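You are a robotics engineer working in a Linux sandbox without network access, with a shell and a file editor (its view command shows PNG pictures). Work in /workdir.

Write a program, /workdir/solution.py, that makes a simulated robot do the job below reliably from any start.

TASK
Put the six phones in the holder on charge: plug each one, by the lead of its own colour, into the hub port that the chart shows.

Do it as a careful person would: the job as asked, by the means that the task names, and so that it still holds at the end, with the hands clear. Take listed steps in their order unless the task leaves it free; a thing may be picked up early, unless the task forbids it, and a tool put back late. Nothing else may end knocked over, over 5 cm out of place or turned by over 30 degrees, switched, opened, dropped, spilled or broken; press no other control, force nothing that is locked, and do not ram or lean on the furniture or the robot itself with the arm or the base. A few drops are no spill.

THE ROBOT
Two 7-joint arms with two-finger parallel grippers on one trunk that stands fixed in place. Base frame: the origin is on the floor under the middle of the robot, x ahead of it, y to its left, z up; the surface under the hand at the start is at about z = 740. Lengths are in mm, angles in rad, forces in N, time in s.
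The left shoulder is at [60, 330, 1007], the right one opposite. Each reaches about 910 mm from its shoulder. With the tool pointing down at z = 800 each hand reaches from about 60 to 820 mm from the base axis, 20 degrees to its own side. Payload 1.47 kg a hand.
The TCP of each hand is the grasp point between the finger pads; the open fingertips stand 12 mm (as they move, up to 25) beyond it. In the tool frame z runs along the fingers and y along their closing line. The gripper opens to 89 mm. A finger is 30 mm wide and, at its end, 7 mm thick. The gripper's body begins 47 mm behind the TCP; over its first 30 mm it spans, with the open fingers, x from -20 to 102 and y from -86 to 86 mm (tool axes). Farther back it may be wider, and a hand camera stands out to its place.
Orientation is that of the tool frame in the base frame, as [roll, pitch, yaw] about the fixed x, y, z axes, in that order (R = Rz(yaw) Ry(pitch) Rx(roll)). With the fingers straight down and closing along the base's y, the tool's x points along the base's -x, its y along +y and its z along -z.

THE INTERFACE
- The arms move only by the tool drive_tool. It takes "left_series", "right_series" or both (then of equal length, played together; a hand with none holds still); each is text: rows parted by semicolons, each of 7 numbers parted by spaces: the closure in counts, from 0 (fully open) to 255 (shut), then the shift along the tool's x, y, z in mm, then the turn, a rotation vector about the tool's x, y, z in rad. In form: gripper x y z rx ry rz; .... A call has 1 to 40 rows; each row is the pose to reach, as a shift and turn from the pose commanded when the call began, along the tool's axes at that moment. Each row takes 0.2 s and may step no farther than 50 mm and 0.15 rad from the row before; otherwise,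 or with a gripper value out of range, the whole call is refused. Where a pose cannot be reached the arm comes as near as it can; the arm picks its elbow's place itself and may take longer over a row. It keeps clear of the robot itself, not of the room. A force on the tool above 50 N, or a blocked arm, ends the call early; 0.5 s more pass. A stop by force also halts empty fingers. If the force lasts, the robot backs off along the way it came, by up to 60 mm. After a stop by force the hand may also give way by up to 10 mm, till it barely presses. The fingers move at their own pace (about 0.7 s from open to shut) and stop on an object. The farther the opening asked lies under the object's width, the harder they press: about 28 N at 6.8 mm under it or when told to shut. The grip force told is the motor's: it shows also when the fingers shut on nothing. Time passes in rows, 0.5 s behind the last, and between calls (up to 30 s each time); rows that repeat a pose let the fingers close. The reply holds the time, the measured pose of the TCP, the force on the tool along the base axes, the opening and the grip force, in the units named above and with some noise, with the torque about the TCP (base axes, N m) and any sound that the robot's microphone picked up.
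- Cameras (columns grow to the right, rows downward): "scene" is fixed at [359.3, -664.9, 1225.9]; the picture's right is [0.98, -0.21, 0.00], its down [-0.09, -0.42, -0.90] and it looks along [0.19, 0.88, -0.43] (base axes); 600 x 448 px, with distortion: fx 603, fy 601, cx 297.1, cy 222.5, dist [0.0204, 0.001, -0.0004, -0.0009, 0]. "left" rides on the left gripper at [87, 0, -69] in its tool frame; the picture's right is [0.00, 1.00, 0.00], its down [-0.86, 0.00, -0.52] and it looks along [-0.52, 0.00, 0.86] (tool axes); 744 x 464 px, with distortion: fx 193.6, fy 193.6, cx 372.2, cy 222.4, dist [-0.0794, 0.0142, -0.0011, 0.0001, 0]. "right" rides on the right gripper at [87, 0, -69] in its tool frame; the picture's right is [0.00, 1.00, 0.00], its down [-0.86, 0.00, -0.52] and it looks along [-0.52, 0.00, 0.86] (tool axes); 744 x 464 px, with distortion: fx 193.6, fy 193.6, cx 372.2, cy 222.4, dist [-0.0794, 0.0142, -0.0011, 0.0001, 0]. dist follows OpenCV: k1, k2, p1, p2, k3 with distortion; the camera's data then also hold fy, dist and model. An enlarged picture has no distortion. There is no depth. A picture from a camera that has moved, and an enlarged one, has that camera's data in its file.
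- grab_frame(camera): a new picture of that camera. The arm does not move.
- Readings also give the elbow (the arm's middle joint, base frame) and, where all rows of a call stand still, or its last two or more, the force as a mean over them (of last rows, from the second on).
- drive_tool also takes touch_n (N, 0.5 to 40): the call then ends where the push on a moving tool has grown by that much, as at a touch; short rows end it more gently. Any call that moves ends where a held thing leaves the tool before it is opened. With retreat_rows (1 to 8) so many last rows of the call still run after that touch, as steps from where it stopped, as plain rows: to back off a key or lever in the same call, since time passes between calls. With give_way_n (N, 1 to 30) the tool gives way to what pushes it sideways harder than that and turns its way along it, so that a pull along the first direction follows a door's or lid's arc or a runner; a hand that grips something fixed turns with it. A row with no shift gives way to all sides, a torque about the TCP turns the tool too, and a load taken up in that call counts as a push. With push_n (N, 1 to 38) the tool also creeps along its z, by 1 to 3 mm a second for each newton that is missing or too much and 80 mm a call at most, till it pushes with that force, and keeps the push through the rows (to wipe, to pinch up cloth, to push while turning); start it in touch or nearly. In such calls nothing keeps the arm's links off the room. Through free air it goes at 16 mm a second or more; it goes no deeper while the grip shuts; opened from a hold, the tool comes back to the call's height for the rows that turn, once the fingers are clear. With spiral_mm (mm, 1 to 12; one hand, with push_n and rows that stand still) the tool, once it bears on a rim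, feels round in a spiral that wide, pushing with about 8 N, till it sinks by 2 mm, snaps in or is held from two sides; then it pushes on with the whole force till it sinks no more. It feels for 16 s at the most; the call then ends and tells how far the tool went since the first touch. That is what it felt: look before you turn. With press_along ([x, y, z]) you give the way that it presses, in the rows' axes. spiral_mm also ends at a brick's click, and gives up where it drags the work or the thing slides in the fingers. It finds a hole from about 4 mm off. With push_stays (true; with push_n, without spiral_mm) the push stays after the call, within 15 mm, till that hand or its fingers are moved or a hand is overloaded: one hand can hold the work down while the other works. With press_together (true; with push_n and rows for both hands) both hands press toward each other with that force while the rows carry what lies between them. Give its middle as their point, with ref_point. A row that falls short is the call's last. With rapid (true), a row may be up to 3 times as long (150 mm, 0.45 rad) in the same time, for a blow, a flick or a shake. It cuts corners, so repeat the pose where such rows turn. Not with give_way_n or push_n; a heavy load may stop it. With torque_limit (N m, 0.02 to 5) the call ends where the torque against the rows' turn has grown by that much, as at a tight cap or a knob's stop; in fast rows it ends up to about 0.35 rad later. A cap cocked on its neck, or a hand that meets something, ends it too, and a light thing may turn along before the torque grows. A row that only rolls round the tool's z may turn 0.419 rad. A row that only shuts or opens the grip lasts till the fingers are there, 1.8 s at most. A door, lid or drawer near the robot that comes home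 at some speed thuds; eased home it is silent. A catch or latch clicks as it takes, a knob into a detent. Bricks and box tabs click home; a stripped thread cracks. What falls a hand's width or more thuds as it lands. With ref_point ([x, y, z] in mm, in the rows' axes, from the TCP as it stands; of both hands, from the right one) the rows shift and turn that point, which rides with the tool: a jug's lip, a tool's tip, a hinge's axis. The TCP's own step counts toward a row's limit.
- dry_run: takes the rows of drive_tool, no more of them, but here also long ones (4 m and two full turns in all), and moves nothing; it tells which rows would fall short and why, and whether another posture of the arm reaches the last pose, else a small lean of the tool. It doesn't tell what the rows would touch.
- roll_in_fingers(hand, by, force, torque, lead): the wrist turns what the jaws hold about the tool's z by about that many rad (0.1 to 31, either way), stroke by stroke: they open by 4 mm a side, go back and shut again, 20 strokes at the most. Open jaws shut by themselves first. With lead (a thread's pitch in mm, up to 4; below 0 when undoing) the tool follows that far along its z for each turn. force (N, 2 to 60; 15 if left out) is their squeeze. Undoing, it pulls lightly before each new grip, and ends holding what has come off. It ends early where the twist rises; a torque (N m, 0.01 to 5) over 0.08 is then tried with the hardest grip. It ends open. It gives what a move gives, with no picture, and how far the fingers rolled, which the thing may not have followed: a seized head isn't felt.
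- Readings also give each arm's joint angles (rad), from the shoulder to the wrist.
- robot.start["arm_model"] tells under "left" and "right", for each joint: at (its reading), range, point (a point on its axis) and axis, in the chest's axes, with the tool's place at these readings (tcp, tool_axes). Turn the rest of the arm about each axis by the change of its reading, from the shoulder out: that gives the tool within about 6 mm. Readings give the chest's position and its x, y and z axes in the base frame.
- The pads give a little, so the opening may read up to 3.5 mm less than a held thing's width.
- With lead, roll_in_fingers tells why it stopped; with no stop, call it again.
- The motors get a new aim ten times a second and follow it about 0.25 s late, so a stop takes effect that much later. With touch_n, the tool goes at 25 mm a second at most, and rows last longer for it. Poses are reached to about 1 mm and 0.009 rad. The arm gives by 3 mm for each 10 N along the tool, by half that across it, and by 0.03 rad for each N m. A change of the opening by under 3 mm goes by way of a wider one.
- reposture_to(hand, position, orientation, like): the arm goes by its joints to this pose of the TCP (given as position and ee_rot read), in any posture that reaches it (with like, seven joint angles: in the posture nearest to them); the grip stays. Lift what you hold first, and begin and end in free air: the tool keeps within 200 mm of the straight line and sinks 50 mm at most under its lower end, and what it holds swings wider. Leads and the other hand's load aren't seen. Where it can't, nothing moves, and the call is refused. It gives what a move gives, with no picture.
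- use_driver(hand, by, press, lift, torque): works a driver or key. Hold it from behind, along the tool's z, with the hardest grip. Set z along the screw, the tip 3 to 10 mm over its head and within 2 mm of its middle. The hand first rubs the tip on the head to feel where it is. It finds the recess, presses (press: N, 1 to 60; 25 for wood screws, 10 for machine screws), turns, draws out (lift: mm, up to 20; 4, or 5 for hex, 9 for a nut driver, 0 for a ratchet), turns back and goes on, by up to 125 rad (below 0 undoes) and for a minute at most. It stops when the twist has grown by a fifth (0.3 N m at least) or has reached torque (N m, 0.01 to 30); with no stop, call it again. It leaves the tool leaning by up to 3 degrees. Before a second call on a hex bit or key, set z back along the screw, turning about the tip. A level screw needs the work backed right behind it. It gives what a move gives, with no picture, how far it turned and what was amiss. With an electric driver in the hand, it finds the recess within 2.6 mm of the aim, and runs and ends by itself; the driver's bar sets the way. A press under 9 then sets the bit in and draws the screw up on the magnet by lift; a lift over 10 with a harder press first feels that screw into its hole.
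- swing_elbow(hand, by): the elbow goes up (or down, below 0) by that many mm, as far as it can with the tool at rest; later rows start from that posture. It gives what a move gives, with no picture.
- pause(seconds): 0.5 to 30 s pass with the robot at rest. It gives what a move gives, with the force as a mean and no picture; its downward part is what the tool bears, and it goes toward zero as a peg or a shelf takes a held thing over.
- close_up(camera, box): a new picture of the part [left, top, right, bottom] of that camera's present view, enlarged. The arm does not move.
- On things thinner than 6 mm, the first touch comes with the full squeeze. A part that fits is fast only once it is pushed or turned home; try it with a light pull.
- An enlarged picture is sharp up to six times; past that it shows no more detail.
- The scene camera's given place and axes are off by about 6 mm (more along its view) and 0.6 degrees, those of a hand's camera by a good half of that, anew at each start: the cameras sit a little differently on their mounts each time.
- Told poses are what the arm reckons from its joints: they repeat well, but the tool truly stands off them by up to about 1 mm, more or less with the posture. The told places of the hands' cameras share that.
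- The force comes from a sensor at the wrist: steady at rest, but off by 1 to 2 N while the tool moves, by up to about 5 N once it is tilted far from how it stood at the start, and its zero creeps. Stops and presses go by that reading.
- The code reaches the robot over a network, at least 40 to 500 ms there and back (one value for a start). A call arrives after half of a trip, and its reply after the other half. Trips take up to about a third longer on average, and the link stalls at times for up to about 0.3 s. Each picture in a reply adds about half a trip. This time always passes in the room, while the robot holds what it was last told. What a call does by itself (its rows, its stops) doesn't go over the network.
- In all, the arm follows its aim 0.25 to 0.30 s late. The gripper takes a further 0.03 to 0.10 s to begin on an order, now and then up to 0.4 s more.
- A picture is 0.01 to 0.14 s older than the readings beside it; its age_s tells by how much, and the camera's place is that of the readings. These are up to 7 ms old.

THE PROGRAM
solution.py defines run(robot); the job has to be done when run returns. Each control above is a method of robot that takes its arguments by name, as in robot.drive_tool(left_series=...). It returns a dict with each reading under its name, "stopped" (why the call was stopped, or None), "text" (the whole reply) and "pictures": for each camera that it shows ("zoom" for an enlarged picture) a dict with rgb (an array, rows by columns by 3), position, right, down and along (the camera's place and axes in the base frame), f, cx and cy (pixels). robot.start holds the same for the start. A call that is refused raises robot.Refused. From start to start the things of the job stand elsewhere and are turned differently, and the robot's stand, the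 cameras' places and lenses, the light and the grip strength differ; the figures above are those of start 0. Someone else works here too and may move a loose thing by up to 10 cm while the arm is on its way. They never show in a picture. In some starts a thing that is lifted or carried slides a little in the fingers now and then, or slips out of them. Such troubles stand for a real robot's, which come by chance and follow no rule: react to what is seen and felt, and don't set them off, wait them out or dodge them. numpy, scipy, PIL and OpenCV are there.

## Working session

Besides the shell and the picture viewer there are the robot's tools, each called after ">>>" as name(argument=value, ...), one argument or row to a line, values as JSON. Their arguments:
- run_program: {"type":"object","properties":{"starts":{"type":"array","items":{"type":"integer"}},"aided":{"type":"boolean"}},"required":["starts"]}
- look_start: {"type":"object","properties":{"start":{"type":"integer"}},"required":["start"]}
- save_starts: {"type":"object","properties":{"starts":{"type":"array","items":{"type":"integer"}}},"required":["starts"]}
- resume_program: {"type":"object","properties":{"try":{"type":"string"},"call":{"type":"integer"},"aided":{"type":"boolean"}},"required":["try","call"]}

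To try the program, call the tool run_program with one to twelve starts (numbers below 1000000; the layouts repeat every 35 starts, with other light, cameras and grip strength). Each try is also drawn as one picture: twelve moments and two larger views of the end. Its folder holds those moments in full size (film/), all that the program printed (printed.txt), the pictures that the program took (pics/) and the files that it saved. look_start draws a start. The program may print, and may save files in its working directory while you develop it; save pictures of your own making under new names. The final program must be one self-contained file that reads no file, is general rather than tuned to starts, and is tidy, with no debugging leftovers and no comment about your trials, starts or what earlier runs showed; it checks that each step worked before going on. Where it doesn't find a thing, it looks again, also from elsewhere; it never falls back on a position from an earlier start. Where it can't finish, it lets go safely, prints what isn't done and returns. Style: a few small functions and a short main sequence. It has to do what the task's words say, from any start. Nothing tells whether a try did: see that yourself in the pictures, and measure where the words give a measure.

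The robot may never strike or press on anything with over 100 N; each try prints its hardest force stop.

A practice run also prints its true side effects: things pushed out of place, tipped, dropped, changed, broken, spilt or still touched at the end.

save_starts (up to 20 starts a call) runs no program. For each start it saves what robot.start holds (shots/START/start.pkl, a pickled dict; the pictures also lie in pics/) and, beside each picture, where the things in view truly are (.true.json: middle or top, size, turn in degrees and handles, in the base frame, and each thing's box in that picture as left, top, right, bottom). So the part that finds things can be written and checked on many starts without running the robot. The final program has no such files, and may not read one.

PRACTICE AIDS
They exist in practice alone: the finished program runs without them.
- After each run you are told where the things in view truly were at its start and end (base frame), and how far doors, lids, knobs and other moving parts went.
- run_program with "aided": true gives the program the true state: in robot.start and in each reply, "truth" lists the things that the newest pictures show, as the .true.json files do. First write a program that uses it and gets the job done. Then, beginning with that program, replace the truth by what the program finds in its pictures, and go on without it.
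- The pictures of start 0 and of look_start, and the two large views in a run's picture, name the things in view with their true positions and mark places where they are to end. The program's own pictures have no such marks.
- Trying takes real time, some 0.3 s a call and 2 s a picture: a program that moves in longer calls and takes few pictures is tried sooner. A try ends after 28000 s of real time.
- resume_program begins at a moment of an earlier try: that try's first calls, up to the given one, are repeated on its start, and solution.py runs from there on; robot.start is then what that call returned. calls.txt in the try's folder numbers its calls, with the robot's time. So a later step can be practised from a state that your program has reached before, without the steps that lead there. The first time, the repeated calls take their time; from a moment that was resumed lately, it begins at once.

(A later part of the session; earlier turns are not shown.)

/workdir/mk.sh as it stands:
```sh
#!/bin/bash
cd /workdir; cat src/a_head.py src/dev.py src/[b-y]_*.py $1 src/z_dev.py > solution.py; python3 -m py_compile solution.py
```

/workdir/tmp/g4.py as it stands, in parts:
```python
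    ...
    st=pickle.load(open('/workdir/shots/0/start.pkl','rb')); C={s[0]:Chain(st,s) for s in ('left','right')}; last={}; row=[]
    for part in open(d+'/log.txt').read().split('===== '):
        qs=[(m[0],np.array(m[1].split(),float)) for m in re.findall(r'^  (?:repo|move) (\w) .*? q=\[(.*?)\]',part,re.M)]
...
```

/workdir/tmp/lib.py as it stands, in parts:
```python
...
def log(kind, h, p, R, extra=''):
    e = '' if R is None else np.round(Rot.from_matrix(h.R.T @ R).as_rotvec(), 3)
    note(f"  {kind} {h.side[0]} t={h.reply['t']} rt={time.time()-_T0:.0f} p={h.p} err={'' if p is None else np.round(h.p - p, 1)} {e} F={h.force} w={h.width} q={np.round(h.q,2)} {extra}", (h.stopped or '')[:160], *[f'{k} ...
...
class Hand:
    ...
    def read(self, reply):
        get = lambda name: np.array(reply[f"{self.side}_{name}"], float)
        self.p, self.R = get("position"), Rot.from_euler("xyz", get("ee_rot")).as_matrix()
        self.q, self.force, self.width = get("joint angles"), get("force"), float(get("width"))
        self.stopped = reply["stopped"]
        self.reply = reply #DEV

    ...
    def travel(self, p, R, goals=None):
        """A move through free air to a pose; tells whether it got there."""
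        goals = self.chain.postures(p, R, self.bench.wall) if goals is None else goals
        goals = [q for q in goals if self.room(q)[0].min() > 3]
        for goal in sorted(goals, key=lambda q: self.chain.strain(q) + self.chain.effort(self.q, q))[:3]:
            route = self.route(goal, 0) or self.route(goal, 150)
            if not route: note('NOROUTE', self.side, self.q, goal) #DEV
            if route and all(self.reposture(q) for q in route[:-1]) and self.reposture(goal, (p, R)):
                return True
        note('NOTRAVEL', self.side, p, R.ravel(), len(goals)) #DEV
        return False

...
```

```bash
cd /workdir; cat src/e_plug.py src/f_lead.py src/f_survey.py
```

```text
# A plug's place is the middle of its body's front face; its axes are its way, its width and its thickness.
Plug = namedtuple("Plug", "colour kind at axes score", defaults=[0.0])
HANGING = [10, 10, 10, 0.4, 0.2, 0.2]


def body_points(kind):
    """Points on the rounded rims of a plug's body, in its own axes."""
    angles = np.radians(np.arange(7.5, 360, 15))
    ways = np.c_[np.cos(angles), np.sin(angles)]
    core = np.sign(ways) * (np.array([kind.width, kind.thick]) / 2 - kind.radius)
    rims = []
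    for bend in np.radians([0, 30, 60, 90]):
        back, rim = BEVEL * (1 - np.sin(bend)), core + ways * (kind.radius - BEVEL * (1 - np.cos(bend)))
        rims += [np.c_[np.full(len(rim), x), rim] for x in (-back, back - kind.length)]
    return np.vstack(rims)


def outline(view, plug, count=72):
    """Evenly spread points on the body's outline in a view, in its own axes, with their outward ways."""
    points = body_points(plug.kind)
    pixels = view.project(plug.at + points @ plug.axes.T)
    hull = cv2.convexHull(pixels.astype(np.float32), returnPoints=False)[:, 0]
    hull = np.r_[hull, hull[0]]
    sides = np.diff(pixels[hull], axis=0)
    run = np.r_[0, np.cumsum(np.linalg.norm(sides, axis=1))]
    marks = (np.arange(count) + 0.5) / count * run[-1]
    way = sides[np.searchsorted(run, marks) - 1]
    normals = np.c_[way[:, 1], -way[:, 0]] / np.linalg.norm(way, axis=1, keepdims=True)
    return np.column_stack([np.interp(marks, run, column) for column in points[hull].T]), normals


def edges(view, colour, pixels, normals, reach):
    """How many pixels out along each normal the colour ends, and how plainly."""
    steps = np.linspace(-reach, reach, 41)
    lines = pixels[:, None] + steps[:, None] * normals[:, None]
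    gap = max(1.5, reach / 8) * normals[:, None]
    paint, rgb = view.paint(colour), view.rgb.astype(np.float32)
    jump = np.linalg.norm(pick(rgb, lines - 0.6 * gap) - pick(rgb, lines + 0.6 * gap), axis=-1)
    ends = np.clip(pick(paint, lines - 2 * gap) - pick(paint, lines + 2 * gap), 0, 1)
    best = (jump * ends ** 2 * (1 - 0.5 * (steps / reach) ** 2)).argmax(1)
    return steps[best], ends[np.arange(len(best)), best]


def outline_misses(view, plug, reach, between_fingers):
    """How far a shifted plug's outline lies from the edges near this one's, in units of blur, and their plainness."""
    scale = view.focal[0] / ((plug.at - view.eye) @ view.axes[:, 2])
    points, normals = outline(view, plug)
    points, normals = (part[abs(normals[:, 1]) >= 0.8 * between_fingers] for part in (points, normals))
    pixels, blur = view.project(plug.at + points @ plug.axes.T), 0.5 + 0.05 * scale
    out, plain = edges(view, plug.colour, pixels, normals, max(reach * scale, 2.0))
    misses = lambda plug: (((view.project(plug.at + points @ plug.axes.T) - pixels) * normals).sum(1) - out) / blur
    return misses, plain, np.full(len(plain), max(1, reach * scale / 6 / blur))


def fit_plug(views, guess, slack, between_fingers=False):
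    """The plug whose outline fits some views best; slack tells how freely it shifts and turns about its own axes."""
    middle, stiff, v = guess.axes[:, 0] * -guess.kind.length / 2, 1 / np.square(slack), np.zeros(6)

    def moved(v):
        spin = turn(guess.axes @ v[3:])
        return guess._replace(at=guess.at + guess.axes @ v[:3] + middle - spin @ middle, axes=spin @ guess.axes)

    for reach in (3.5, 2, 1.2, 0.8):
        misses, plain, loose = zip(*(outline_misses(view, moved(v), reach, between_fingers) for view in views))
        plain, loose = np.concatenate(plain), np.concatenate(loose)
        off = lambda v: np.concatenate([miss(moved(v)) for miss in misses])
        for _ in range(4):
            now = off(v)
            J = np.column_stack([(off(v + 1e-3 * e) - now) / 1e-3 for e in np.eye(6)])
            weight = plain / (loose ** 2 + now ** 2) / 4
            v = v - np.linalg.solve(J.T * weight @ J + np.diag(stiff), J.T * weight @ now + stiff * v)
    return moved(v)._replace(score=np.mean(np.minimum(2 * plain, 1) * np.exp(-0.5 * off(v) ** 2)))


def likely_places(view, grid, colour, cable=False):
    """Points of a millimetre grid at which a view shows a plug or a free stretch of cable, with heading and score."""
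    paint = view.sample(grid, view.paint(colour))
    clutter = 4 * np.max([view.sample(grid, view.paint(c)) > 0.5 for c in PAINTS], axis=0) if cable else paint
    mean = lambda image, mask: cv2.filter2D(image.astype(np.float32), -1, mask / mask.sum())
    x, y, _ = sheet(np.zeros(3), 28, 28, 1.0).transpose(2, 0, 1)
    headings, scores = np.radians(np.arange(0, 180, 15)), []
    for heading in headings:
        along, across = abs(x * np.cos(heading) + y * np.sin(heading)), abs(y * np.cos(heading) - x * np.sin(heading))
        body = (along < 13) & (across < (1.5 if cable else 5))
        beside = (along < 22) & (across < 13) & (across > (5 if cable else np.where(along < 18, 10, 4.5)))
        scores.append(mean(paint, body) - mean(clutter, beside))
    best = np.max(scores, axis=0) * cv2.erode(view.shows(grid).astype(np.uint8), np.ones((25, 25)))
    while best.max() > 0.33:
        row, column = np.unravel_index(best.argmax(), best.shape)
        yield grid[row, column], headings[np.argmax([score[row, column] for score in scores])], best[row, column]
        cv2.circle(best, (int(column), int(row)), 10, 0, -1)


def middle_of(plug):
    return plug.at - plug.kind.length / 2 * plug.axes[:, 0]


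def flipped(plug):
    return plug._replace(at=plug.at - plug.kind.length * plug.axes[:, 0], axes=plug.axes * [-1, -1, 1])


def level_axes(plug):
    """The plug's way on the table, the way across it, and up."""
    return frame(Z, plug.axes[:, 0])


def spans(plug):
    """How broad and how high the plug lies."""
    kind, (c, s) = plug.kind, abs(plug.axes[2, :0:-1])
    core = np.array([kind.width, kind.thick]) - 2 * kind.radius
    return core @ [[c, s], [s, c]] + 2 * kind.radius


def on_edge(plug):
    return plug.kind is not ROUND and abs(plug.axes[2, 1]) > 0.6


def footprint(plug, ahead, half_length, half_width):
    """Points in a level strip along a lying plug, about a place so far ahead of its front."""
    return sheet(plug.at + ahead * plug.axes[:, 0], half_length, half_width, 1.0, *level_axes(plug).T[:2])


def facing(view, plug):
    """The plug turned so that its lead is behind it; scored down unless its colour fills it and ends at its tip."""
    paint = lambda *strip: view.sample(footprint(*strip), view.paint(plug.colour))
    tail = lambda plug: paint(plug, -plug.kind.length - 11, 8, 2).max(1).mean()
    best = max(plug, flipped(plug), key=tail)
    filled = paint(best, -plug.kind.length / 2, 11, 3).mean()
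    beyond = paint(best, 15, 2, 4).max(1).mean()
    return best._replace(score=best.score * min(1, 0.4 + tail(best)) * min(1, 0.3 + filled) * (1 - 0.5 * beyond))


def settle(view, colour, kinds, middle, way):
    """The best fit of any of the kinds, flat or on edge, to a plug that lies about there."""
    fits = []
    for kind, roll, shift in itertools.product(kinds, (0, np.pi / 2), (-5, 0, 5)):
        if not (roll and kind is ROUND):
            raised = (view.eye - middle) / (view.eye - middle)[2] * (kind.width - kind.thick) / 2 * (roll > 0)
            guess = Plug(colour, kind, middle + raised + way * (kind.length / 2 + shift), frame(Z, way) @ turn(X * roll))
            fit = facing(view, fit_plug([view], guess, [5, 2, 5, 0.1, 0.2, 0.08] if roll else [5, 5, 2, 0.1, 0.08, 0.2]))
            fits.append(fit._replace(score=fit.score + 0.008 * (spans(fit)[0] - WIDE.width) - 0.05 * (roll > 0)))
    return max(fits, key=lambda plug: plug.score)


def distinct(plugs):
    """The plugs without those that lie where a better one does."""
    kept = []
    for plug in sorted(plugs, key=lambda plug: -plug.score):
        if all(np.linalg.norm(middle_of(plug) - middle_of(other)) > 11 for other in kept):
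            kept.append(plug)
    return kept


def lying_places(view, bench, colour, cable):
    """Middles, ways and scores of the likely places on the table and on what stands there."""
    grid = sheet(np.array([*bench.hub[:2] + [45, 30], TABLE + 4]), 230, 410, 1.0)
    for at, heading, score in likely_places(view, grid, colour, cable):
        middle = bench.landing(view.eye, at, 2 if cable else 4.5)
        if middle is not None and not (colour == "white" and np.all(abs(middle - bench.hub) < [45, 110, 15])):
            yield middle, turn(Z * heading)[:, 0], score


def lying_plugs(view, bench, colour, kinds):
    """The plugs of one colour that a view shows lying about, the plainest first."""
    places = itertools.islice(lying_places(view, bench, colour, False), 8)
    return [plug for plug in distinct(settle(view, colour, kinds, at, way) for at, way, _ in places) if plug.score > 0.45]


def lying_cable(view, bench, colour):
    """Stretches of the cable of one colour that a view shows lying free on the table."""
    return [Plug(colour, CABLE, at + CABLE.length / 2 * way, frame(Z, way), 0.8 * score)
            for at, way, score in itertools.islice(lying_places(view, bench, colour, True), 30)
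            if score > 0.6 and at[2] < TABLE + 4 and at[0] > bench.hub[0] - 150]


def hanging_plug(views, colour, spot, way):
    """The wide plug that two views from along a level way show hanging about a spot; or None."""
    left, fits = np.cross(Z, way), []
    grid = sheet(spot + 20 * Z, 125, 110, 1.0, Z, left)
    for pair in itertools.product(*(list(itertools.islice(likely_places(view, grid, colour), 3)) for view in views)):
        middle, miss = crossing([(view.eye, place[0]) for view, place in zip(views, pair)])
        if miss < 4 and np.linalg.norm(middle - spot) < 150 and len(fits) < 12:
            down = (np.cos(pair[-1][1]) * Z + np.sin(pair[-1][1]) * left) * -np.sign(np.cos(pair[-1][1]))
            fits += [fit_plug(views, Plug(colour, WIDE, middle + 14 * down, frame(turn(down * roll) @ -way, down)), HANGING)
                     for roll in np.radians([0, 45, -45, 90])]
    return max((plug for plug in fits if plug.score > 0.4), key=lambda plug: plug.score, default=None)


def sideways_shift(view, plug):
    """How far across the line of sight a view shows a plug from where it is taken to be, and how plainly."""
    middle = middle_of(plug)
    axes, half = frame(view.ray(middle), Z).T[:2], np.array([17, plug.kind.width / 2 + 2])
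    hull = cv2.convexHull(view.project(plug.at + body_points(plug.kind) @ plug.axes.T).round().astype(np.int32))
    shape = view.sample(sheet(middle, *half, 0.2, *axes), cv2.fillConvexPoly(np.zeros(view.rgb.shape[:2], np.float32), hull, 1))
    grid = sheet(middle, *(half + [9, 2.4]), 0.2, *axes)
    at, score = best_match(view.sample(grid, view.paint(plug.colour)), shape, grid)
    return at - middle, score


class End:
    """One plug of a lead, with the socket that it belongs in, the colour round that socket and its hand."""

    def __init__(self, hand, colour, kind, at, face):
        self.hand, self.colour, self.kind, self.at, self.face, self.done = hand, colour, kind, at, face, False

    def __str__(self):
        return f"the {self.colour} lead's plug for the {'hub' if self.kind is WIDE else 'phone'}"


class Lead:
    """A lead with its two ends, the hub's first, and the hand on whose side it lies."""

    def __init__(self, hand, colour, port, socket, kind):
        self.hand, self.colour, self.moved, self.tried, self.failures, self.trouble = hand, colour, False, [], 0, None
        self.port, self.phone = End(hand.other, colour, WIDE, port, "white"), End(hand, colour, kind, socket, colour)
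        self.ends = [self.port, self.phone]

    @property
    def loose(self):
        return [end for end in self.ends if not end.done]

    @property
    def done(self):
        return not self.loose


def rise(hand, height=TABLE + 175):
    if hand.p[2] < height:
        hand.move(np.array([*hand.p[:2], height]), step=25)


def park(hand):
    """Takes the hand up and out of the way."""
    place = hand.bench.hub + [-140, 310 * hand.sign, 260]
    if np.linalg.norm(hand.p - place) > 20:
        rise(hand)
        hand.travel(place, frame([0.2, 0, -1], X))


def sight_hub(hands):
    """A first place for the hub, from the pictures at the start or else from above the table."""
    hub, score = max((find_hub(View(hand.lens, hand)) for hand in hands), key=lambda found: found[1])
    for eye in ([480, 0, 1080], [420, -100, 1120], [540, 60, 1120]):
        if score < 0.62 and hands[0].aim(np.array(eye), np.array([*eye[:2], TABLE])):
            hub, score = find_hub(hands[0].look(around(np.array([*eye[:2], TABLE]), 400, 400, 0)))
    need(score >= 0.62, "the hub is not to be seen")
    return hub


def calibrate(hand):
    """Finds the camera's mount and colour cast, and the hub, from three views of the ports; returns the first."""
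    bench, views, side = hand.bench, [], hand.sign * Y
    for eye, target, up in ((-60 * X + 70 * side + 200 * Z, -60 * X + 70 * side, X),
                            (-110 * X + 20 * side + 190 * Z, 30 * X + 20 * side, X),
                            (-100 * X + 60 * side + 190 * Z, 40 * X + 60 * side, -X)):
        if hand.aim(bench.hub + eye, bench.hub + target, up):
            views.append(hand.look(around(bench.hub - 15 * X, 35, 125, 0)))
    hand.white = hub_white(need(views, "the hub is out of reach")[0], bench.hub)
    for view in views:
        view.white = hand.white
    hand.mount, bench.hub, heading = fit_ports(views, bench.hub)
    bench.heading = heading if abs(heading) > 0.02 else 0.0
    bench.update()
    return views[0].place(hand.mount)


def survey_phones(hand):
    """The sockets of the phones on the hand's side, from as many views as it takes."""
    hub, views, phones = hand.bench.hub, [], {}
    for x, y in ((130, 50), (130, 150), (100, 100), (150, 0)):
        if 2 * len(phones) < len(PAINTS) and hand.aim(hub + [x, y * hand.sign, 290], hub + [x + 30, y * hand.sign, 0]):
            views.append(hand.look(around(hub + [160, 110 * hand.sign, 95], 20, 115, 0)))
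            phones = {c: s for c, s in find_phones(views, hub).items() if (s[0][1] - hub[1]) * hand.sign > 0}
    return phones


def survey_chart(hand, hub_view):
    """The port for each colour."""
    bench = hand.bench
    for eye in ([0, 0, 290], [40, -50, 320], [-40, 30, 260]):
        if hand.aim(bench.hub + eye, bench.hub + [330, 0, 50]):
            chart = hand.look(bench.hub + np.array([[290, 280, 80], [290, -280, 80], [370, 0, 370]]))
            ports = read_chart(chart, hub_view, bench.hub + PORTS @ turn(Z * bench.heading).T)
            if ports:
                return ports
    raise Setback("the chart cannot be read")


def survey(hands):
    """Finds the hub, the phones and the chart, and lists the leads from the middle outward."""
    bench, phones = hands[0].bench, {}
    if bench.hub is None:
        bench.hub = sight_hub(hands)
        bench.update()
    for hand in hands:
        park(hand.other)
        hub_view = calibrate(hand)
        phones[hand] = survey_phones(hand)
    ports = survey_chart(hand, hub_view)
    leads = [Lead(hand, colour, ports[colour], *socket) for hand in hands for colour, socket in phones[hand].items()]
    bench.leads = sorted(leads, key=lambda lead: abs(lead.phone.at[1] - bench.hub[1] + 15))
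    bench.update()
    need(len(leads) == len(PAINTS), "its phone is not to be seen")


def sits(view, end):
    """Whether a view shows an end's plug standing over its socket."""
    body = sheet(end.at + 20 * Z, 6, 3, 1.0, Z, Y)
    dump(f'{tag()}_inspect_{end.colour}', view, socket=end.at); note('inspect', end, round(find_socket(view, end.at, end.kind, end.face, 3)[1], 2), round(float(view.sample(body, view.paint(end.colour)).mean()), 2)) #DEV
    return find_socket(view, end.at, end.kind, end.face, 3)[1] < 0.85 and view.sample(body, view.paint(end.colour)).max() > 0.3


def inspect(hand):
    """Looks whether the plugs of the leads on the hand's side are still in their sockets."""
    bench = hand.bench
    park(hand.other)
    need(hand.aim(bench.hub + [0, 70 * hand.sign, 330], bench.hub + [70, 70 * hand.sign, 0]), "there is no view")
    for end in (end for lead in bench.leads if lead.hand is hand for end in lead.ends if end.done):
        end.done = sits(hand.look(around(end.at + 15 * Z, 15, 15, 25)), end)
    bench.update()
```

```bash
cd /workdir; cat src/g_pick.py src/h_hang.py
```

```text
# A grip on a lying plug: with the camera over its lead (1) or over its tip (-1), and the tool's lean and roll.
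Grip = namedtuple("Grip", "way lean roll")
FIRM_GRIPS = [Grip(1, lean, roll) for roll in (0, 0.12, -0.12) for lean in (0.21, 0.32, 0.45)]
TURNED_GRIPS = [Grip(-1, lean, 0) for lean in (0, 0.25)]
CLIMB = 150 * Z


def search(lead):
    """Where the lead can be picked up, the best first: by the plug that is wanted, by the other, by its cable."""
    wanted, found = lead.loose[-1], []
    hand, spots = wanted.hand, [(40, 160), (70, 290), (70, 30), (-70, 220), (-70, 20)]
    for x, y in reversed(spots) if lead.moved else spots:
        spot = hand.bench.hub + [x, y * hand.sign, -30]
        if not any(plug.kind is wanted.kind and plug.score > 0.6 for plug in found) and hand.aim(spot + 300 * Z, spot - 40 * X):
            view = hand.look(around(spot + 30 * X, 130, 170, 0))
            found += lying_plugs(view, hand.bench, lead.colour, [end.kind for end in lead.loose])
            dump(f'{tag()}_search_{lead.colour}', view, plugs=found); note('search', x, y, [brief(p) for p in found if p.kind is not CABLE][-3:]) #DEV
            found += lying_cable(view, hand.bench, lead.colour)
    tries = lambda plug: sum(np.linalg.norm(middle_of(plug) - at) < 15 for at in lead.tried)
    return sorted(found, key=lambda plug: 0.3 * ((plug.kind is not wanted.kind) + (plug.kind is CABLE) + 1.5 * tries(plug)) - plug.score)


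def grips_for(lead, plug):
    """The plug that is wanted is only taken so that it can be plugged in, the rest only from a lead that is all loose."""
    if plug.kind is lead.loose[-1].kind:
        return [] if on_edge(plug) else FIRM_GRIPS
    return FIRM_GRIPS[:3] + TURNED_GRIPS if lead.loose == lead.ends else []


def gap(plug):
    """How far the fingers are open when they come down."""
    return max(spans(plug)[0] + 6, 13)


def grip_pose(plug, grip):
    """The TCP's pose for a lying plug: leaning over its lead, with the fingers short of its front."""
    R = turn(X * grip.roll) @ frame([np.sin(grip.lean), 0, -np.cos(grip.lean)], -grip.way * X)
    corners = around(24 * Z, 15, gap(plug) / 2 + 6, 0) @ R.T
    p = [plug.kind.length / 2 - 3.5 - corners[:, 0].max(), 24 * -R[1, 2], -spans(plug)[1] / 2 - corners[:, 2].min()]
    return middle_of(plug) + level_axes(plug) @ p, level_axes(plug) @ R


def postures_for(hand, p, R, opening):
    """Postures from which the hand can come down to a low pose, if that is clear of everything."""
    middles, radii = hand_balls(p + np.outer([3, 30, 60, 90], Z), R, opening)
    if (distance(middles, hand.bench.boxes) - radii).min() < 1:
        return []
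    return [q for q in hand.chain.postures(p + CLIMB, R, hand.bench.wall) if hand.reaches(p, R, q, 3, ARM)]


def approach(lead, plugs):
    """Takes the hand over the first of the plugs that has a grip clear of everything; returns the plug and that grip."""
    hand = lead.loose[-1].hand
    for plug in plugs:
        for grip in grips_for(lead, plug):
            p, R = grip_pose(plug, grip)
            if hand.travel(p + CLIMB, R, postures_for(hand, p, R, gap(plug))):
                note('grip', plug.kind.name, grip) #DEV
                lead.tried.append(middle_of(plug))
                hand.move(p + 45 * Z, R, step=30)
                return plug, grip
    raise Setback("it lies out of sight or out of reach")


def close_look(lead, plug):
    """The plug, or the stretch of cable, as it shows from just above."""
    hand = lead.loose[-1].hand
    view = hand.look(around(middle_of(plug), 36, 36, 0))
    if plug.kind is CABLE:
        stretches = lying_cable(view, hand.bench, lead.colour)
        seen = [s if s.axes[:, 0] @ plug.axes[:, 0] > 0 else flipped(s) for s in stretches]
    else:
        middle = middle_of(plug) - (view.eye - plug.at) / (view.eye - plug.at)[2] * (spans(plug)[1] - plug.kind.thick) / 2
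        seen = [settle(view, plug.colour, [end.kind for end in lead.loose], middle, level_axes(plug)[:, 0])]
    dump(f'{tag()}_close_{plug.colour}', view, plugs=seen, guess=plug); [note('close', brief(s), 'moved', np.round(s.at - plug.at, 1), truth_of(view, s)) for s in sorted(seen, key=lambda s: np.linalg.norm(s.at - plug.at))[:1]] #DEV
    seen = need([s for s in seen if s.score > 0.4], "it does not lie where it seemed to")
    return min(seen, key=lambda s: np.linalg.norm(s.at - plug.at))


def reach_for(lead):
    """Brings the hand over a lead, anew if that lies otherwise than it seemed; returns the plug and the grip for it."""
    plugs = search(lead)
    for _ in range(3):
        first, grip = approach(lead, plugs)
        plug = close_look(lead, first)
        if np.linalg.norm(plug.at - first.at) < 12 and plug.axes[:, 0] @ first.axes[:, 0] > 0.9 and grip in grips_for(lead, plug):
            return plug, grip
        rise(lead.loose[-1].hand)
        plugs = [plug] + [other for other in plugs if other is not first]
    raise Setback("it does not lie where it seemed to")


def touch_down(hand, p, R, opening):
    """Lowers the fingers to the table beside a plug."""
    hand.move(p + 16 * Z, R, opening, step=20, rest=1)
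    hand.move(p - 4 * Z, R, step=3, touch_n=3)
    note('touch', round(hand.p[2] - p[2], 1)) #DEV
    need(hand.p[2] < p[2] + 2.8, "something lies close beside it")
    hand.move(np.array([*p[:2], hand.p[2] + 0.7]))


def close_on(hand, plug):
    """Closes the fingers on a plug, which they turn square to them."""
    at, way = (hand.R.T @ v * [1, 0, 1] for v in (middle_of(plug) - hand.p, plug.axes[:, 0]))
    hand.move(opening=0, rest=1)
    note('width', hand.width) #DEV
    need(hand.width > 1.5, "the fingers missed it")
    hand.held = plug._replace(at=at + plug.kind.length / 2 * unit(way), axes=frame(np.cross(way, Y), way))
    hand.firm = -1.0 < hand.width - plug.kind.width < 0.6


def release(hand):
    """Opens the fingers a little."""
    hand.held = None
    hand.move(opening=hand.width + 6, rest=1)


def fetch(lead):
    """Picks a lead up from the table: by the plug that is wanted, else by whatever can be had."""
    wanted = lead.loose[-1]
    hand = wanted.hand
    park(hand.other)
    hand.move(opening=30)
    plug, grip = reach_for(lead)
    touch_down(hand, *grip_pose(plug, grip), gap(plug))
    close_on(hand, plug)
    hand.firm &= plug.kind is wanted.kind
    lead.moved, lead.tried = True, []
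    rise(hand, hand.p[2] + CLIMB[2])


def station(hand):
    """Where a hand lets a plug hang for the other one, and the level way along which that one comes."""
    spot = hand.bench.hub + [-50, 150 * hand.sign, 55]
    return spot, turn(Z * hand.sign * max(0.25, hand.sign * spot[1] / 620))[:, 0]


def trailing(hand, way, lean):
    """The tool's axes with which the held lead leaves the fingers backward from a level way."""
    return frame(lean * way - Z, way * np.sign(hand.held.axes[0, 0]))


def hang(hand, turned=0.0, offset=0.0):
    """Lifts what the hand holds until the lead hangs free, and brings its lower plug gently to the station."""
    spot, way = station(hand)
    way = turn(Z * turned) @ way
    top, R, chain, wall = spot + offset + 60 * way + 410 * Z, trailing(hand, way, 0.75), hand.chain, hand.bench.wall
    upright = [q for q in chain.postures(top, R, wall) if q[5] > 0 and abs(chain.elbow(q)[1]) > 200 and chain.elbow(q)[2] > 1200]
    for share in (0, 0.4, 0.7, 1):
        lift = np.array([*(hand.p + share * (top - hand.p))[:2], top[2]])
        low = lift - 160 * Z * (hand.p[2] < top[2] - 80)
        goals = [chain.inverse(low, R, q, wall)[0] for q in upright if all(hand.reaches(p, R, q, 3) for p in (lift, low))]
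        if hand.travel(low, R, goals):
            for p in (lift, top):
                hand.move(p, R, step=np.linalg.norm(p - hand.p) / 12.5 + 0.1)
            return
    raise Setback("it cannot be lifted")


def put_down(hand):
    """Lays what the hand holds on the table at its side."""
    spot = hand.bench.hub + [-95, 290 * hand.sign, 0]
    if hand.travel(spot + CLIMB, trailing(hand, hand.sign * Y, 0.25)):
        hand.move(spot, step=20)
    release(hand)
    rise(hand)


def lay_out(hand):
    """Lays the lead that a hand holds straight along the clear strip before the hub, its free end first."""
    start, way = hand.bench.hub + [-95, 0, 400], hand.sign * Y
    park(hand.other)
    hang(hand)
    if hand.travel(start, trailing(hand, way, 0.25)):
        hand.hear(hand.robot.pause(seconds=4.0))
        hand.move(start + 50 * way - 110 * Z, step=10)
    put_down(hand)


def air_pose(plug, back=0.0, lean=0.25):
    """The TCP's pose for a plug that points down, or so far before it: the fingers reach past it, short of its front."""
    R = frame([np.sin(lean), 0, -np.cos(lean)], -X)
    return plug.at + plug.axes @ ([-3, 0, back - 10] - R @ [-15, 0, 24]), plug.axes @ R


def seated(end):
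    """An end's plug as it sits in its socket."""
    return Plug(end.colour, end.kind, end.at + Z, turn(Z * end.hand.bench.heading) @ frame(-X, -Z))


def bring(end, p, R):
    """Travels in a posture that gets to an end's socket, best so that the lead swings by on the inner side."""
    hand, chain = end.hand, end.hand.chain
    goals = [q for q in chain.postures(p, R, hand.bench.wall) if hand.reaches(*air_pose(seated(end)), q, 10, ARM)]
    inward = [q for q in goals if (hand.sign * chain.forward(np.linspace(hand.q, q, 9))[1][:, 1, 0]).max() < 0.7]
    if not inward and hand.held: note('OUTWARD', end, hand.q, *[(q, chain.forward(np.linspace(hand.q, q, 9))[1][:, 1, 0]) for q in goals]) #DEV
    return hand.travel(p, R, inward) or hand.travel(p, R, goals)


def toward(plug, way):
    """The plug with that face as its top which looks against a level way."""
    return plug._replace(axes=plug.axes * ([1, 1, 1] if plug.axes[:, 2] @ way < 0 else [1, -1, -1]))


def still_view(hand, points, colour):
    """A picture taken once nothing of that colour swings in it any more."""
    view = hand.look(points)
    for _ in range(12):
        hand.hear(hand.robot.pause(seconds=1.0))
        last, view = view, hand.look(points)
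        note('hang', hand.reply['t'], (abs(view.paint(colour) - last.paint(colour)) > 0.5).mean().round(5)) #DEV
        if (abs(view.paint(colour) - last.paint(colour)) > 0.5).mean() < 0.002:
            break
    return view


def sight_hanging(end):
    """The end's hanging plug, from two views side by side, and the second of these."""
    hand, (spot, way) = end.hand, station(end.hand.other)
    p, R = air_pose(Plug(end.colour, end.kind, spot + 50 * Z, frame(-way, -Z)), 110)
    hand.move(opening=50)
    need(any(bring(end, p + side * hand.sign * np.cross(Z, way), R) for side in (80, -80)), "the other hand cannot get to it")
    views = [still_view(hand, around(spot + 10 * Z, 40, 40, 70), end.colour)]
    hand.move(p, R, rest=1)
    views.append(hand.look(around(spot + 10 * Z, 40, 40, 70)))
    plug = hanging_plug(views, end.colour, spot, way)
    [dump(f'{tag()}_hang_{end.colour}', view, plugs=[plug] if plug else [], spot=spot, way=way) for view in views]; note('pair', plug and (np.round(plug.at - spot, 1), np.round(Rot.from_matrix(frame(-way, -Z).T @ toward(plug, way).axes).as_rotvec(), 2), round(plug.score, 2), truth_of(views[1], plug))) #DEV
    return toward(need(plug, "no plug hangs from it"), way), views[1]


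def take(end, plug, view):
    """The end's hand closes on its hanging plug, after a look from near by; tells whether it could get at it."""
    hand, way = end.hand, station(end.hand.other)[1]
    lean = next((lean for lean in (0.25, 0.4, 0.12) if hand.reaches(*air_pose(plug, 0, lean), hand.q, 5)), None)
    if lean is None or not hand.shift(*air_pose(plug, 40, lean)):
        return False
    near = hand.look(around(middle_of(plug), 22, 22, 28))
    plug = toward(fit_plug([view, near], fit_plug([near], plug, HANGING), HANGING), way)
    dump(f'{tag()}_near_{end.colour}', near, plugs=[plug]); note('near', lean, np.round(Rot.from_matrix(frame(-way, -Z).T @ plug.axes).as_rotvec(), 2), round(plug.score, 2), truth_of(near, plug)) #DEV
    need(plug.score > 0.4, "its plug does not hang where it seemed to")
    hand.move(*air_pose(plug, 0, lean), step=15, rest=1)
    close_on(hand, plug)
    return True


def hand_over(lead):
    """Lets the lead hang by its small plug, takes the wide one with the other hand, and slackens the lead."""
    holder, taker, turned, offset = lead.phone.hand, lead.port.hand, 0.0, np.zeros(3)
    spot, way = station(holder)
    for _ in range(3):
        hang(holder, turned, offset)
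        plug, view = sight_hanging(lead.port)
        askew = np.arctan2(np.cross(way, -plug.axes[:, 2])[2], way @ -plug.axes[:, 2])
        if abs(askew) > 0.6:
            turned = ((turned - askew) * holder.sign + 2.3) % np.pi * holder.sign - 2.3 * holder.sign
        elif take(lead.port, plug, view):
            return
        else:
            offset += spot - plug.at
    raise Setback("its plug hangs out of reach")


def make_way(lead):
    """With a plug in each hand: slackens the lead, and leaves room for the wide plug to go to its port."""
    holder, taker = lead.phone.hand, lead.port.hand
    above = lead.port.at + [30, 125 * holder.sign, 335]
    if np.linalg.norm(holder.p - above) > 20:
        need(holder.shift(above, holder.R) or holder.travel(above, holder.R), "it cannot be slackened")
```

```bash
cd /workdir; cat src/i_seat.py src/y_main.py src/dev.py src/z_dev.py
```

```text
def over(end, height, aside=0.0):
    """The TCP's pose that holds an end's plug upright, with its tip so high over its socket or a place beside that."""
    held = end.hand.held
    R = seated(end).axes @ held.axes.T
    return end.at + aside + height * Z - R @ (held.at + held.kind.tip * held.axes[:, 0]), R


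def depth(end):
    """How far the plug's tip is below the rim of its socket."""
    return (over(end, 0)[0] - end.hand.p)[2]


def sight_held(hand):
    """Looks how the plug sits in the fingers, as far as that shows across the line of sight."""
    held = hand.held
    hand.firm &= abs(hand.width - held.kind.width) < 1.3
    need(hand.firm, "its plug has turned in the fingers")
    plug = held._replace(at=hand.p + hand.R @ held.at, axes=hand.R @ held.axes)
    view = hand.look(around(middle_of(plug), 14, 14, 24))
    shift, score = sideways_shift(view, plug)
    dump(f'{tag()}_held_{held.colour}', view, plugs=[plug._replace(at=plug.at + shift)], guess=plug); note('held', round(score, 2), 'moved', np.round(shift, 1), truth_of(view, plug)) #DEV
    if score > 0.35:
        hand.held = held._replace(at=held.at + hand.R.T @ shift)


def feel_held(end, side):
    """Touches the plug's tip on the face beside its socket, which tells how it sits along the line of sight."""
    hand, aside = end.hand, side * (-14 * X if end.kind is WIDE else 12 * end.hand.sign * Y)
    hand.move(*over(end, 8, aside), step=20, rest=1)
    hand.move(*over(end, -10, aside), step=2, touch_n=3)
    note('poke', round(depth(end), 1), (hand.stopped or '')[:30]) #DEV
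    need(hand.stopped, "the face round its socket is not to be felt")
    sight = middle_of(hand.held) - hand.camera[0]
    hand.held = hand.held._replace(at=hand.held.at + sight * depth(end) / (hand.R @ sight)[2])


def sight_socket(end):
    """Looks past the held plug where its socket is; tells whether that shows free."""
    end.hand.move(*over(end, 22), step=20, rest=1)
    view = end.hand.look(around(end.at + 15 * Z, 10, 14, 22))
    at, score = find_socket(view, end.at, end.kind, end.face, [7, 4])
    dump(f'{tag()}_socket_{end.colour}', view, socket=at); note('socket', np.round(at - end.at, 1), round(score, 2), 'HIDDEN' * (score < 0.75)) #DEV
    if score > 0.4 + 0.05 * np.linalg.norm(at - end.at):
        end.at = at
    return score > 0.75


def sweep(end):
    """Wipes a cable that lies over the socket backward with the plug's tip."""
    for height, ahead in ((8, -20), (2, -20)):
        end.hand.move(*over(end, height, ahead * X), step=10)
    end.hand.move(*over(end, 2, 9 * X), step=4, touch_n=3)
    end.hand.move(*over(end, 2), step=5)


def regrip(hand, higher):
    """Takes hold of a standing plug anew, somewhat higher."""
    place, held = hand.p + higher * Z, hand.held
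    release(hand)
    for _ in range(2):
        hand.move(place)
    hand.held = held._replace(at=held.at + higher * held.axes[:, 0])
    hand.move(opening=0, rest=1)


def push_home(end):
    """Feels for the socket under the plug and pushes it in, with a new grip if need be; tells whether it snapped in."""
    hand, before = end.hand, len(end.hand.bench.sounds)
    snapped = lambda: "snap" in hand.bench.sounds[before:]
    hand.move(push_n=18, press_along=(hand.R.T @ -Z).tolist(), rest=2, spiral_mm=2.5)
    note('SEAT', end, round(depth(end), 1), 'snap' * snapped(), [v for k, v in hand.reply.items() if 'first touch' in k], (hand.stopped or '')[30:90]) #DEV
    if not snapped() and 3.5 < depth(end) < end.kind.tip + 16:
        regrip(hand, 4)
        note('AGAIN', hand.width) #DEV
        if not snapped():
            hand.move(push_n=24, press_along=(hand.R.T @ -Z).tolist(), rest=10)
    if snapped(): note('SNAPPED') #DEV
    return snapped()


def hover(end):
    """The pose over a socket from which the held plug shows against a dark ground."""
    return over(end, 85 if end.kind is WIDE else 58)


def seat(end, side):
    """Plugs in a plug that hovers over its socket; tells whether it sits."""
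    hand = end.hand
    hand.move(*hover(end), step=15)
    sight_held(hand)
    free = sight_socket(end)
    feel_held(end, side)
    if not free:
        sweep(end)
    if free or sight_socket(end):
        hand.move(*over(end, 5), rest=1)
    else:
        sweep(end)
    hand.move(*over(end, -2), step=2, touch_n=3)
    note('rim', round(depth(end), 1), (hand.stopped or '')[:30]) #DEV
    sits = depth(end) > -1.8 and push_home(end)
    dump(f'{tag()}_seated_{end.colour}', view := hand.look(around(end.at + 15 * Z, 10, 14, 20))); note(truth_of(view, hand.held)) #DEV
    if not sits:
        hand.move(hand.p + (depth(end) + 12) * Z, step=8)
    return sits


def withdraw(hand):
    """Draws the fingers off a standing plug, and straight back from under its lead."""
    hand.move(hand.p + 16 * Z, step=8)
    hand.move(hand.p + [-60, 0, 30], step=15)
    place = np.array([hand.bench.hub[0] - 50, hand.p[1], hand.bench.hub[2] + 180])
    for R in (turn(Y * dip) @ hand.R for dip in (0, 0.4, 0.8, 1.1)):
        if place[0] < hand.p[0] and hand.reaches(place, R, hand.q, 10):
            note('withdraw', hand.side, R[2, 2].round(2)) #DEV
            return hand.move(place, R, step=20)
    if place[0] < hand.p[0]: note('SHORT withdraw') #DEV


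def plug_in(lead):
    """Plugs in the lead's next plug, which its hand holds, and lets go of it."""
    end = lead.loose[0]
    hand = end.hand
    if hand.other.held:
        make_way(lead)
    else:
        park(hand.other)
    need(bring(end, hover(end)[0] - 30 * X, hover(end)[1]), "its socket is out of reach")
    end.done = need(seat(end, 1) or seat(end, -1), "its plug does not go in")
    release(hand)
    withdraw(hand)
    hand.bench.update()


def unplug(end):
    """Takes a wide plug out of the hub again, so that its lead can be lifted by it."""
    hand, plug = end.hand, seated(end)
    p, R = air_pose(plug)
    park(hand.other)
    hand.move(opening=plug.kind.width + 6)
    need(bring(end, p + [-35, 0, 50], R), "its port is out of reach")
    for offset in ([-35, 0, 5], [0, 0, 0]):
        hand.move(p + offset, R, step=15, rest=1)
    close_on(hand, plug)
    end.done = False
    hand.bench.update()
    hand.move(p + 16 * Z, step=4)
    hand.move(p + [-30, 0, 150], step=25)


def let_go(lead, hand):
    """Frees a hand without dropping the lead or pulling at a socket."""
    if hand.other.held or lead.phone.done:
        release(hand)
        hand.move(hand.p - 60 * hand.R[:, 2])
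    elif lead.port.done:
        put_down(hand)
    else:
        lay_out(hand)


def advance(lead, stuck):
    """Does the next thing that a lead needs; one that is stuck gets a fresh start."""
    held = [end for end in lead.ends if end.hand.held]
    amiss = [end for end in held if stuck or not end.hand.firm]
    note('=====', lead.colour, 'let_go' if amiss else 'plug_in' if held == lead.loose else 'hand_over' if held == [lead.phone] else 'let_go' if held else 'unplug' if stuck and lead.port.done else 'fetch', int(stuck), lead.hand.reply['t'], 'call', _CALLS[0]) #DEV
    if amiss:
        let_go(lead, amiss[0].hand)
    elif held == lead.loose:
        plug_in(lead)
    elif held == [lead.phone]:
        hand_over(lead)
    elif held:
        let_go(lead, lead.port.hand)
    elif stuck and lead.port.done:
        unplug(lead.port)
    else:
        fetch(lead)


def connect(lead):
    """Works on a lead until both of its plugs sit, or for so many steps; the hands end empty."""
    misses, hands = 0, [end.hand for end in lead.ends]
    for _ in range(STEPS):
        if lead.done:
            break
        trouble = attempt(advance, lead, misses >= 2)
        misses, lead.trouble = (misses + 1, trouble) if trouble else (0, lead.trouble)
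        for hand in hands:
            if trouble and not hand.held:
                attempt(rise, hand)
        if trouble or lead.done or lead.moved and not any(hand.held for hand in hands): dump(f'{tag()}_scene', View(lead.hand.robot.grab_frame(camera='scene')['pictures']['scene'], lead.hand)) #DEV
    lead.failures += not lead.done
    for hand in hands:
        if hand.held and attempt(let_go, lead, hand):
            attempt(release, hand)


def connect_all(hands):
    """Connects lead after lead, those that failed last, and looks at the plugs when one popped out and at the end."""
    bench = hands[0].bench
    for _ in range(ROUNDS * len(PAINTS)):
        waiting = [lead for lead in bench.leads if not lead.done and lead.failures < ROUNDS]
        if not waiting:
            return
        bench.sounds = ""
        connect(min(waiting, key=lambda lead: lead.failures))
        if "pop" in bench.sounds or all(lead.done or lead.failures == ROUNDS for lead in waiting):
            note('===== all inspect 0', hands[0].reply['t'], 'call', _CALLS[0]) #DEV
            for hand in hands:
                attempt(inspect, hand)


def report(leads, trouble):
    for colour in sorted(set(PAINTS) - {lead.colour for lead in leads}):
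        print(f"Not done: the {colour} lead; {trouble}.")
    for lead in leads:
        for end in lead.loose:
            print(f"Not done: {end}; {lead.trouble or 'it came out again'}.")
            note("Not done:", end, lead.trouble) #DEV


def run(robot):
    bench = Bench()
    left, right = hands = [Hand(robot, side, bench) for side in ("left", "right")]
    left.other, right.other = right, left
    trouble = attempt(survey, hands) and attempt(survey, hands)
    connect_all(hands)
    for hand in hands:
        if bench.hub is not None:
            attempt(park, hand)
    report(bench.leads, trouble)
import pickle, time
_T0 = time.time()
_LOG = open('log.txt', 'w') if __name__ != 'lib' else None
def note(*a):
    print(*a, file=_LOG, flush=True)
def log(kind, h, p, R, extra=''):
    e = '' if R is None else np.round(Rot.from_matrix(h.R.T @ R).as_rotvec(), 3)
    note(f"  {kind} {h.side[0]} t={h.reply['t']} rt={time.time()-_T0:.0f} p={h.p} err={'' if p is None else np.round(h.p - p, 1)} {e} F={h.force} w={h.width} q={np.round(h.q,2)} {extra}", (h.stopped or '')[:160], *[f'{k}: {v}' for k, v in h.reply.items() if not k.startswith(('left', 'right', 'chest', 'text', 'truth', 'stopped', 'pictures', 'arm_model')) and k != 't'])
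def dump(name, v, **kw):
    d = dict(v.__dict__); d['paints'] = {}; ok, d['rgb'] = cv2.imencode('.png', v.rgb[..., ::-1]); d.update(kw)
    for k in ('plugs',):
        if k in d: d[k] = [(p.colour, p.kind.name, p.at, p.axes, p.score) for p in d[k]]
    if 'guess' in d: p = d['guess']; d['guess'] = (p.colour, p.kind.name, p.at, p.axes, p.score)
    pickle.dump(d, open(name + '.pkl', 'wb'))


_N = [0]
def tag():
    _N[0] += 1
    return f'{_N[0]:03d}'
def brief(p):
    a = p.axes[:, 0]
    return f"{p.colour} {p.kind.name} {np.round(p.at, 1)} yaw={np.degrees(np.arctan2(a[1], a[0])):.0f} dip={np.degrees(np.arcsin(-a[2])):.0f} roll={np.degrees(np.arcsin(p.axes[2, 1])):.0f} s={p.score:.2f}"
def truth_of(view, p, hand=None):
    for t in (hand.reply.get('truth') if hand else view.truths) or []:
        if t['name'] == f"{p.colour} {'wide' if p.kind is WIDE else 'small'} plug":
            return f"TRUE {t['centre']} yaw {t['yaw']} tilt {t['tilt']} z {t['foot_top_z']}" + ('' if hand else f" err {np.round(p.at + p.axes[:, 0] * (p.kind.tip - t['size'][2] / 2) - t['centre'], 1)}")
    return ''




_run = run
_CALLS = [0]
class _Count:
    def __init__(self, robot): self.r = robot; self.start = robot.start; self.Refused = robot.Refused
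    def __getattr__(self, name):
        def call(**kw):
            out = getattr(self.r, name)(**kw); _CALLS[0] += 1
            if out.get('heard') and 'snap' != out['heard']: note('HEARD', out['heard'])
            return out
        return call
def run(robot):
    import traceback
    np.set_printoptions(precision=2, suppress=True, linewidth=250)
    try:
        _run(_Count(robot))
    except Exception:
        note(traceback.format_exc()); print('CRASH', traceback.format_exc().strip().split('\n')[-1][:200])
    note('END cpu', round(time.process_time()), 'real', round(time.time() - _T0))
```

```bash
cd /workdir; ./mk.sh; cat > sm.py <<'EOF'
"""summary of a run: python3 sm.py 018 [start ...] [-v] [-q]"""
import sys,glob,re
run=sys.argv[1]; v='-v' in sys.argv; q='-q' in sys.argv; want=[a for a in sys.argv[2:] if a[0]!='-']
for d in sorted(glob.glob(f'/workdir/runs/{run}_start*'),key=lambda d:int(d.split('start')[1].split('_')[0])):
    st=d.split('start')[1]
    if want and st not in want: continue
    try: L=open(d+'/log.txt').read()
    except OSError: print(st,'no log'); continue
    parts=L.split('===== '); out=[]
    flags=lambda p:[k+(f'x{p.count(k)}' if p.count(k)>1 else '') for k in ('NOROUTE','NOTRAVEL','AGAIN','Traceback','HIDDEN','passed its limit','OUTWARD','SHORT','way=-1') if k in p]+re.findall(r'^HEARD (.*)',p,re.M)+re.findall(r'^SETBACK (.*)',p,re.M)
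    if flags(parts[0]): out.append('survey:'+','.join(flags(parts[0])))
    for p in parts[1:]:
        m=re.match(r"(\w+) (\w+) (\d+) ([\d.]+) call (\d+)",p)
        f=flags(p); fa=lambda r:re.findall(r,p,re.M); seats=fa(r'^SEAT.* the (\w+) (-?[\d.]+) (\w*) '); ns=p.count('\nsearch'); nh=p.count('\nhang'); np_=p.count('\npair')
        if v or f or ns>2 or np_>1 or any(s[2]!='snap' for s in seats) or m[2] in('let_go','unplug'):
            bits=[f'srch{ns}']*(ns>0)+[f'hang{nh}/{np_}']*(nh>0)+fa(r'^close \w+ (\w+ \[.*?\] yaw=\S+ dip=\S+ roll=\S+ s=\S+)')+['t='+x for x in fa(r'^touch (\S+)')]+['near '+x for x in fa(r'^near (\S+ \[.*?\] \S+)')]+['w='+x for x in fa(r'^width (\S+)')]+['held '+x for x in fa(r'^held (\S+ moved \[.*?\])')]+['sock '+x for x in fa(r'^socket (\[.*?\] \S+)')]+['poke '+x for x in fa(r'^poke (\S+)')]+['rim '+x for x in fa(r'^rim (\S+)')]+[' '.join(s) for s in seats]
            if q: bits=bits[:1]
            out.append(re.sub(' +',' ',f"{m[1]} {m[2]}@{m[5]} "+' '.join(bits)+' | '*bool(f)+'; '.join(f)))
    print(f'## {st}: snaps', L.count('\nSNAPPED'), 'refusals', L.count('REFUSED'), *re.findall(r'^END.*',L,re.M), *re.findall(r"^Not done: the (\w+) lead's plug for the (\w+)",L,re.M)); [print('   ',o[:330]) for o in out]
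EOF
python3 sm.py 020 26 0 14
```

```text
## 0: snaps 8 refusals 9 END cpu 71 real 2355 ('purple', 'hub') ('purple', 'phone') ('red', 'hub') ('red', 'phone')
    yellow hand_over@47 hang1/1 near 0.25 [-0.16 0.01 -0.35] 0.72 w=16.0 | NOTRAVEL
    white fetch@165 srch1 round [ 638. -135.8 744.9] yaw=-8 dip=-1 roll=-0 s=0.78 t=4.8 | something lies close beside it
    white let_go@188 | NOTRAVEL
    white hand_over@212 hang5/3 | its plug hangs out of reach
    white hand_over@255 hang8/3 | its plug hangs out of reach
    white let_go@297 | NOTRAVEL
    white hand_over@321 hang4/2 near 0.25 [-0.16 0.12 -0.01] 0.67 w=16.0
    white plug_in@369 held 0.65 moved [ 0.9 -0.4 0.4] sock [-1.8 1.4 0. ] 0.68 sock [ 2.2 -1.4 0. ] 1.0 poke 1.6 rim 0.4 phone 10.0 | NOTRAVEL; AGAIN; HIDDEN; OUTWARD
    blue fetch@400 srch1 round [605.3 347.2 744.9] yaw=-11 dip=-1 roll=0 s=0.77 t=4.0 | something lies close beside it
    blue let_go@423 
    blue fetch@435 srch1 round [489.3 103.2 744.7] yaw=-69 dip=-1 roll=0 s=0.76 t=1.0 w=9.2 | NOTRAVELx4
    blue hand_over@446 hang3/3 | its plug hangs out of reach
    blue hand_over@481 hang4/3 | its plug hangs out of reach
    blue let_go@515 
    blue hand_over@542 hang2/2 near 0.4 [-0.02 0.28 -0.07] 0.72 w=16.0
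    blue plug_in@568 held 0.74 moved [-0.2 -0.6 -0.1] sock [ 0. -0.2 0. ] 0.63 sock [0.2 0.2 0. ] 0.64 poke -0.6 rim 1.2 hub 8.9 snap | HIDDENx2
## 14: snaps 8 refusals 4 END cpu 40 real 1475 ('purple', 'hub') ('purple', 'phone') ('red', 'hub') ('red', 'phone')
    green hand_over@120 hang4/2 near 0.25 [ 0.01 0.05 -0.65] 0.69 w=16.0
    green plug_in@169 held 0.82 moved [ 1.7 -0.2 1.1] sock [-0.4 0.4 0. ] 0.99 poke 0.4 rim 0.6 phone 8.1 snap | NOTRAVEL; OUTWARD
    white fetch@191 srch1 round [ 421.4 -164.9 745.6] yaw=16 dip=-1 roll=-0 s=0.81 t=3.0 | something lies close beside it
    white let_go@216 
    white hand_over@238 hang3/2 near 0.25 [ 0.02 0.2 -0. ] 0.65 w=16.0 | NOTRAVEL
## 26: snaps 8 refusals 221 END cpu 173 real 5064 ('purple', 'hub') ('purple', 'phone') ('red', 'hub') ('red', 'phone')
    yellow hand_over@45 hang5/3 | NOTRAVELx4; its plug hangs out of reach
    yellow hand_over@87 hang5/3 | NOTRAVELx3; its plug hangs out of reach
    yellow let_go@126 | NOTRAVEL
    yellow hand_over@151 hang4/3 | NOTRAVELx4; its plug hangs out of reach
    yellow hand_over@192 hang3/3 | NOTRAVELx3; its plug hangs out of reach
    yellow let_go@229 | NOTRAVEL
    yellow hand_over@254 hang3/3 | NOTRAVELx4; its plug hangs out of reach
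    yellow hand_over@295 hang5/3 | NOTRAVELx3; its plug hangs out of reach
    yellow let_go@338 | NOTRAVEL
    yellow hand_over@364 hang5/3 | NOTRAVELx5; its plug hangs out of reach
    white hand_over@505 hang4/3 | NOTRAVELx4; its plug hangs out of reach
    white hand_over@559 hang5/3 | NOTRAVELx3; its plug hangs out of reach
    white let_go@611 | NOTRAVEL
    white fetch@624 srch5 wide [479.5 -31.7 745.4] yaw=0 dip=4 roll=-0 s=0.85 t=7.3 | something lies close beside it
    white fetch@642 srch5 cable [336. -15.8 742. ] yaw=165 dip=-0 roll=0 s=0.78 t=1.1 w=2.9
    white let_go@661 | NOTRAVEL
    white hand_over@684 hang5/2 | NOTRAVEL; no plug hangs from it
    white hand_over@722 hang6/2 | no plug hangs from it
    white let_go@755 | NOTRAVEL
    white fetch@770 srch5 round [ 390.5 -185.2 752.3] yaw=-97 dip=-3 roll=-1 s=0.40 t=0.2 w=9.9
    white hand_over@789 hang4/2 | NOTRAVEL; no plug hangs from it
    white hand_over@820 hang5/2 near 0.25 [-0.03 -0.05 0.12] 0.69 w=16.1 | NOTRAVEL
    blue fetch@877 srch3 round [487.4 336.6 745.6] yaw=-14 dip=-1 roll=-0 s=0.78 t=0.8 w=9.9
    yellow fetch@947 srch5 wide [468.6 -64.3 745.4] yaw=-53 dip=1 roll=-0 s=0.87 t=0.0 w=16.1
    yellow let_go@969 | NOTRAVEL
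    yellow hand_over@988 hang5/3 | NOTRAVELx3; its plug hangs out of reach
    yellow hand_over@1029 hang4/2 near 0.25 [-0.03 -0.12 0.46] 0.82 w=16.1
    yellow plug_in@1080 held 0.82 moved [ 1.3 -1.1 0.7] sock [ 0. -0.4 0. ] 0.96 poke 1.5 rim 0.8 phone 7.3 snap | NOTRAVEL; OUTWARD
    white hand_over@1117 hang4/2 | NOTRAVEL; no plug hangs from it
    white hand_over@1148 hang4/2 | no plug hangs from it
    white let_go@1179 | NOROUTE; NOTRAVEL
    white fetch@1195 srch5 round [ 388. -184.4 745.8] yaw=-104 dip=-0 roll=0 s=0.60 t=0.7 w=9.9
    white hand_over@1214 hang4/2 near 0.25 [ 0.05 -0.06 0.13] 0.73 w=16.1 | NOTRAVEL
    white plug_in@1271 held 0.68 moved [ 0.9 -1. 0.6] sock [0. 0. 0.] 0.99 poke 0.6 rim 1.5 phone 15.7 snap | NOTRAVEL; OUTWARD
```

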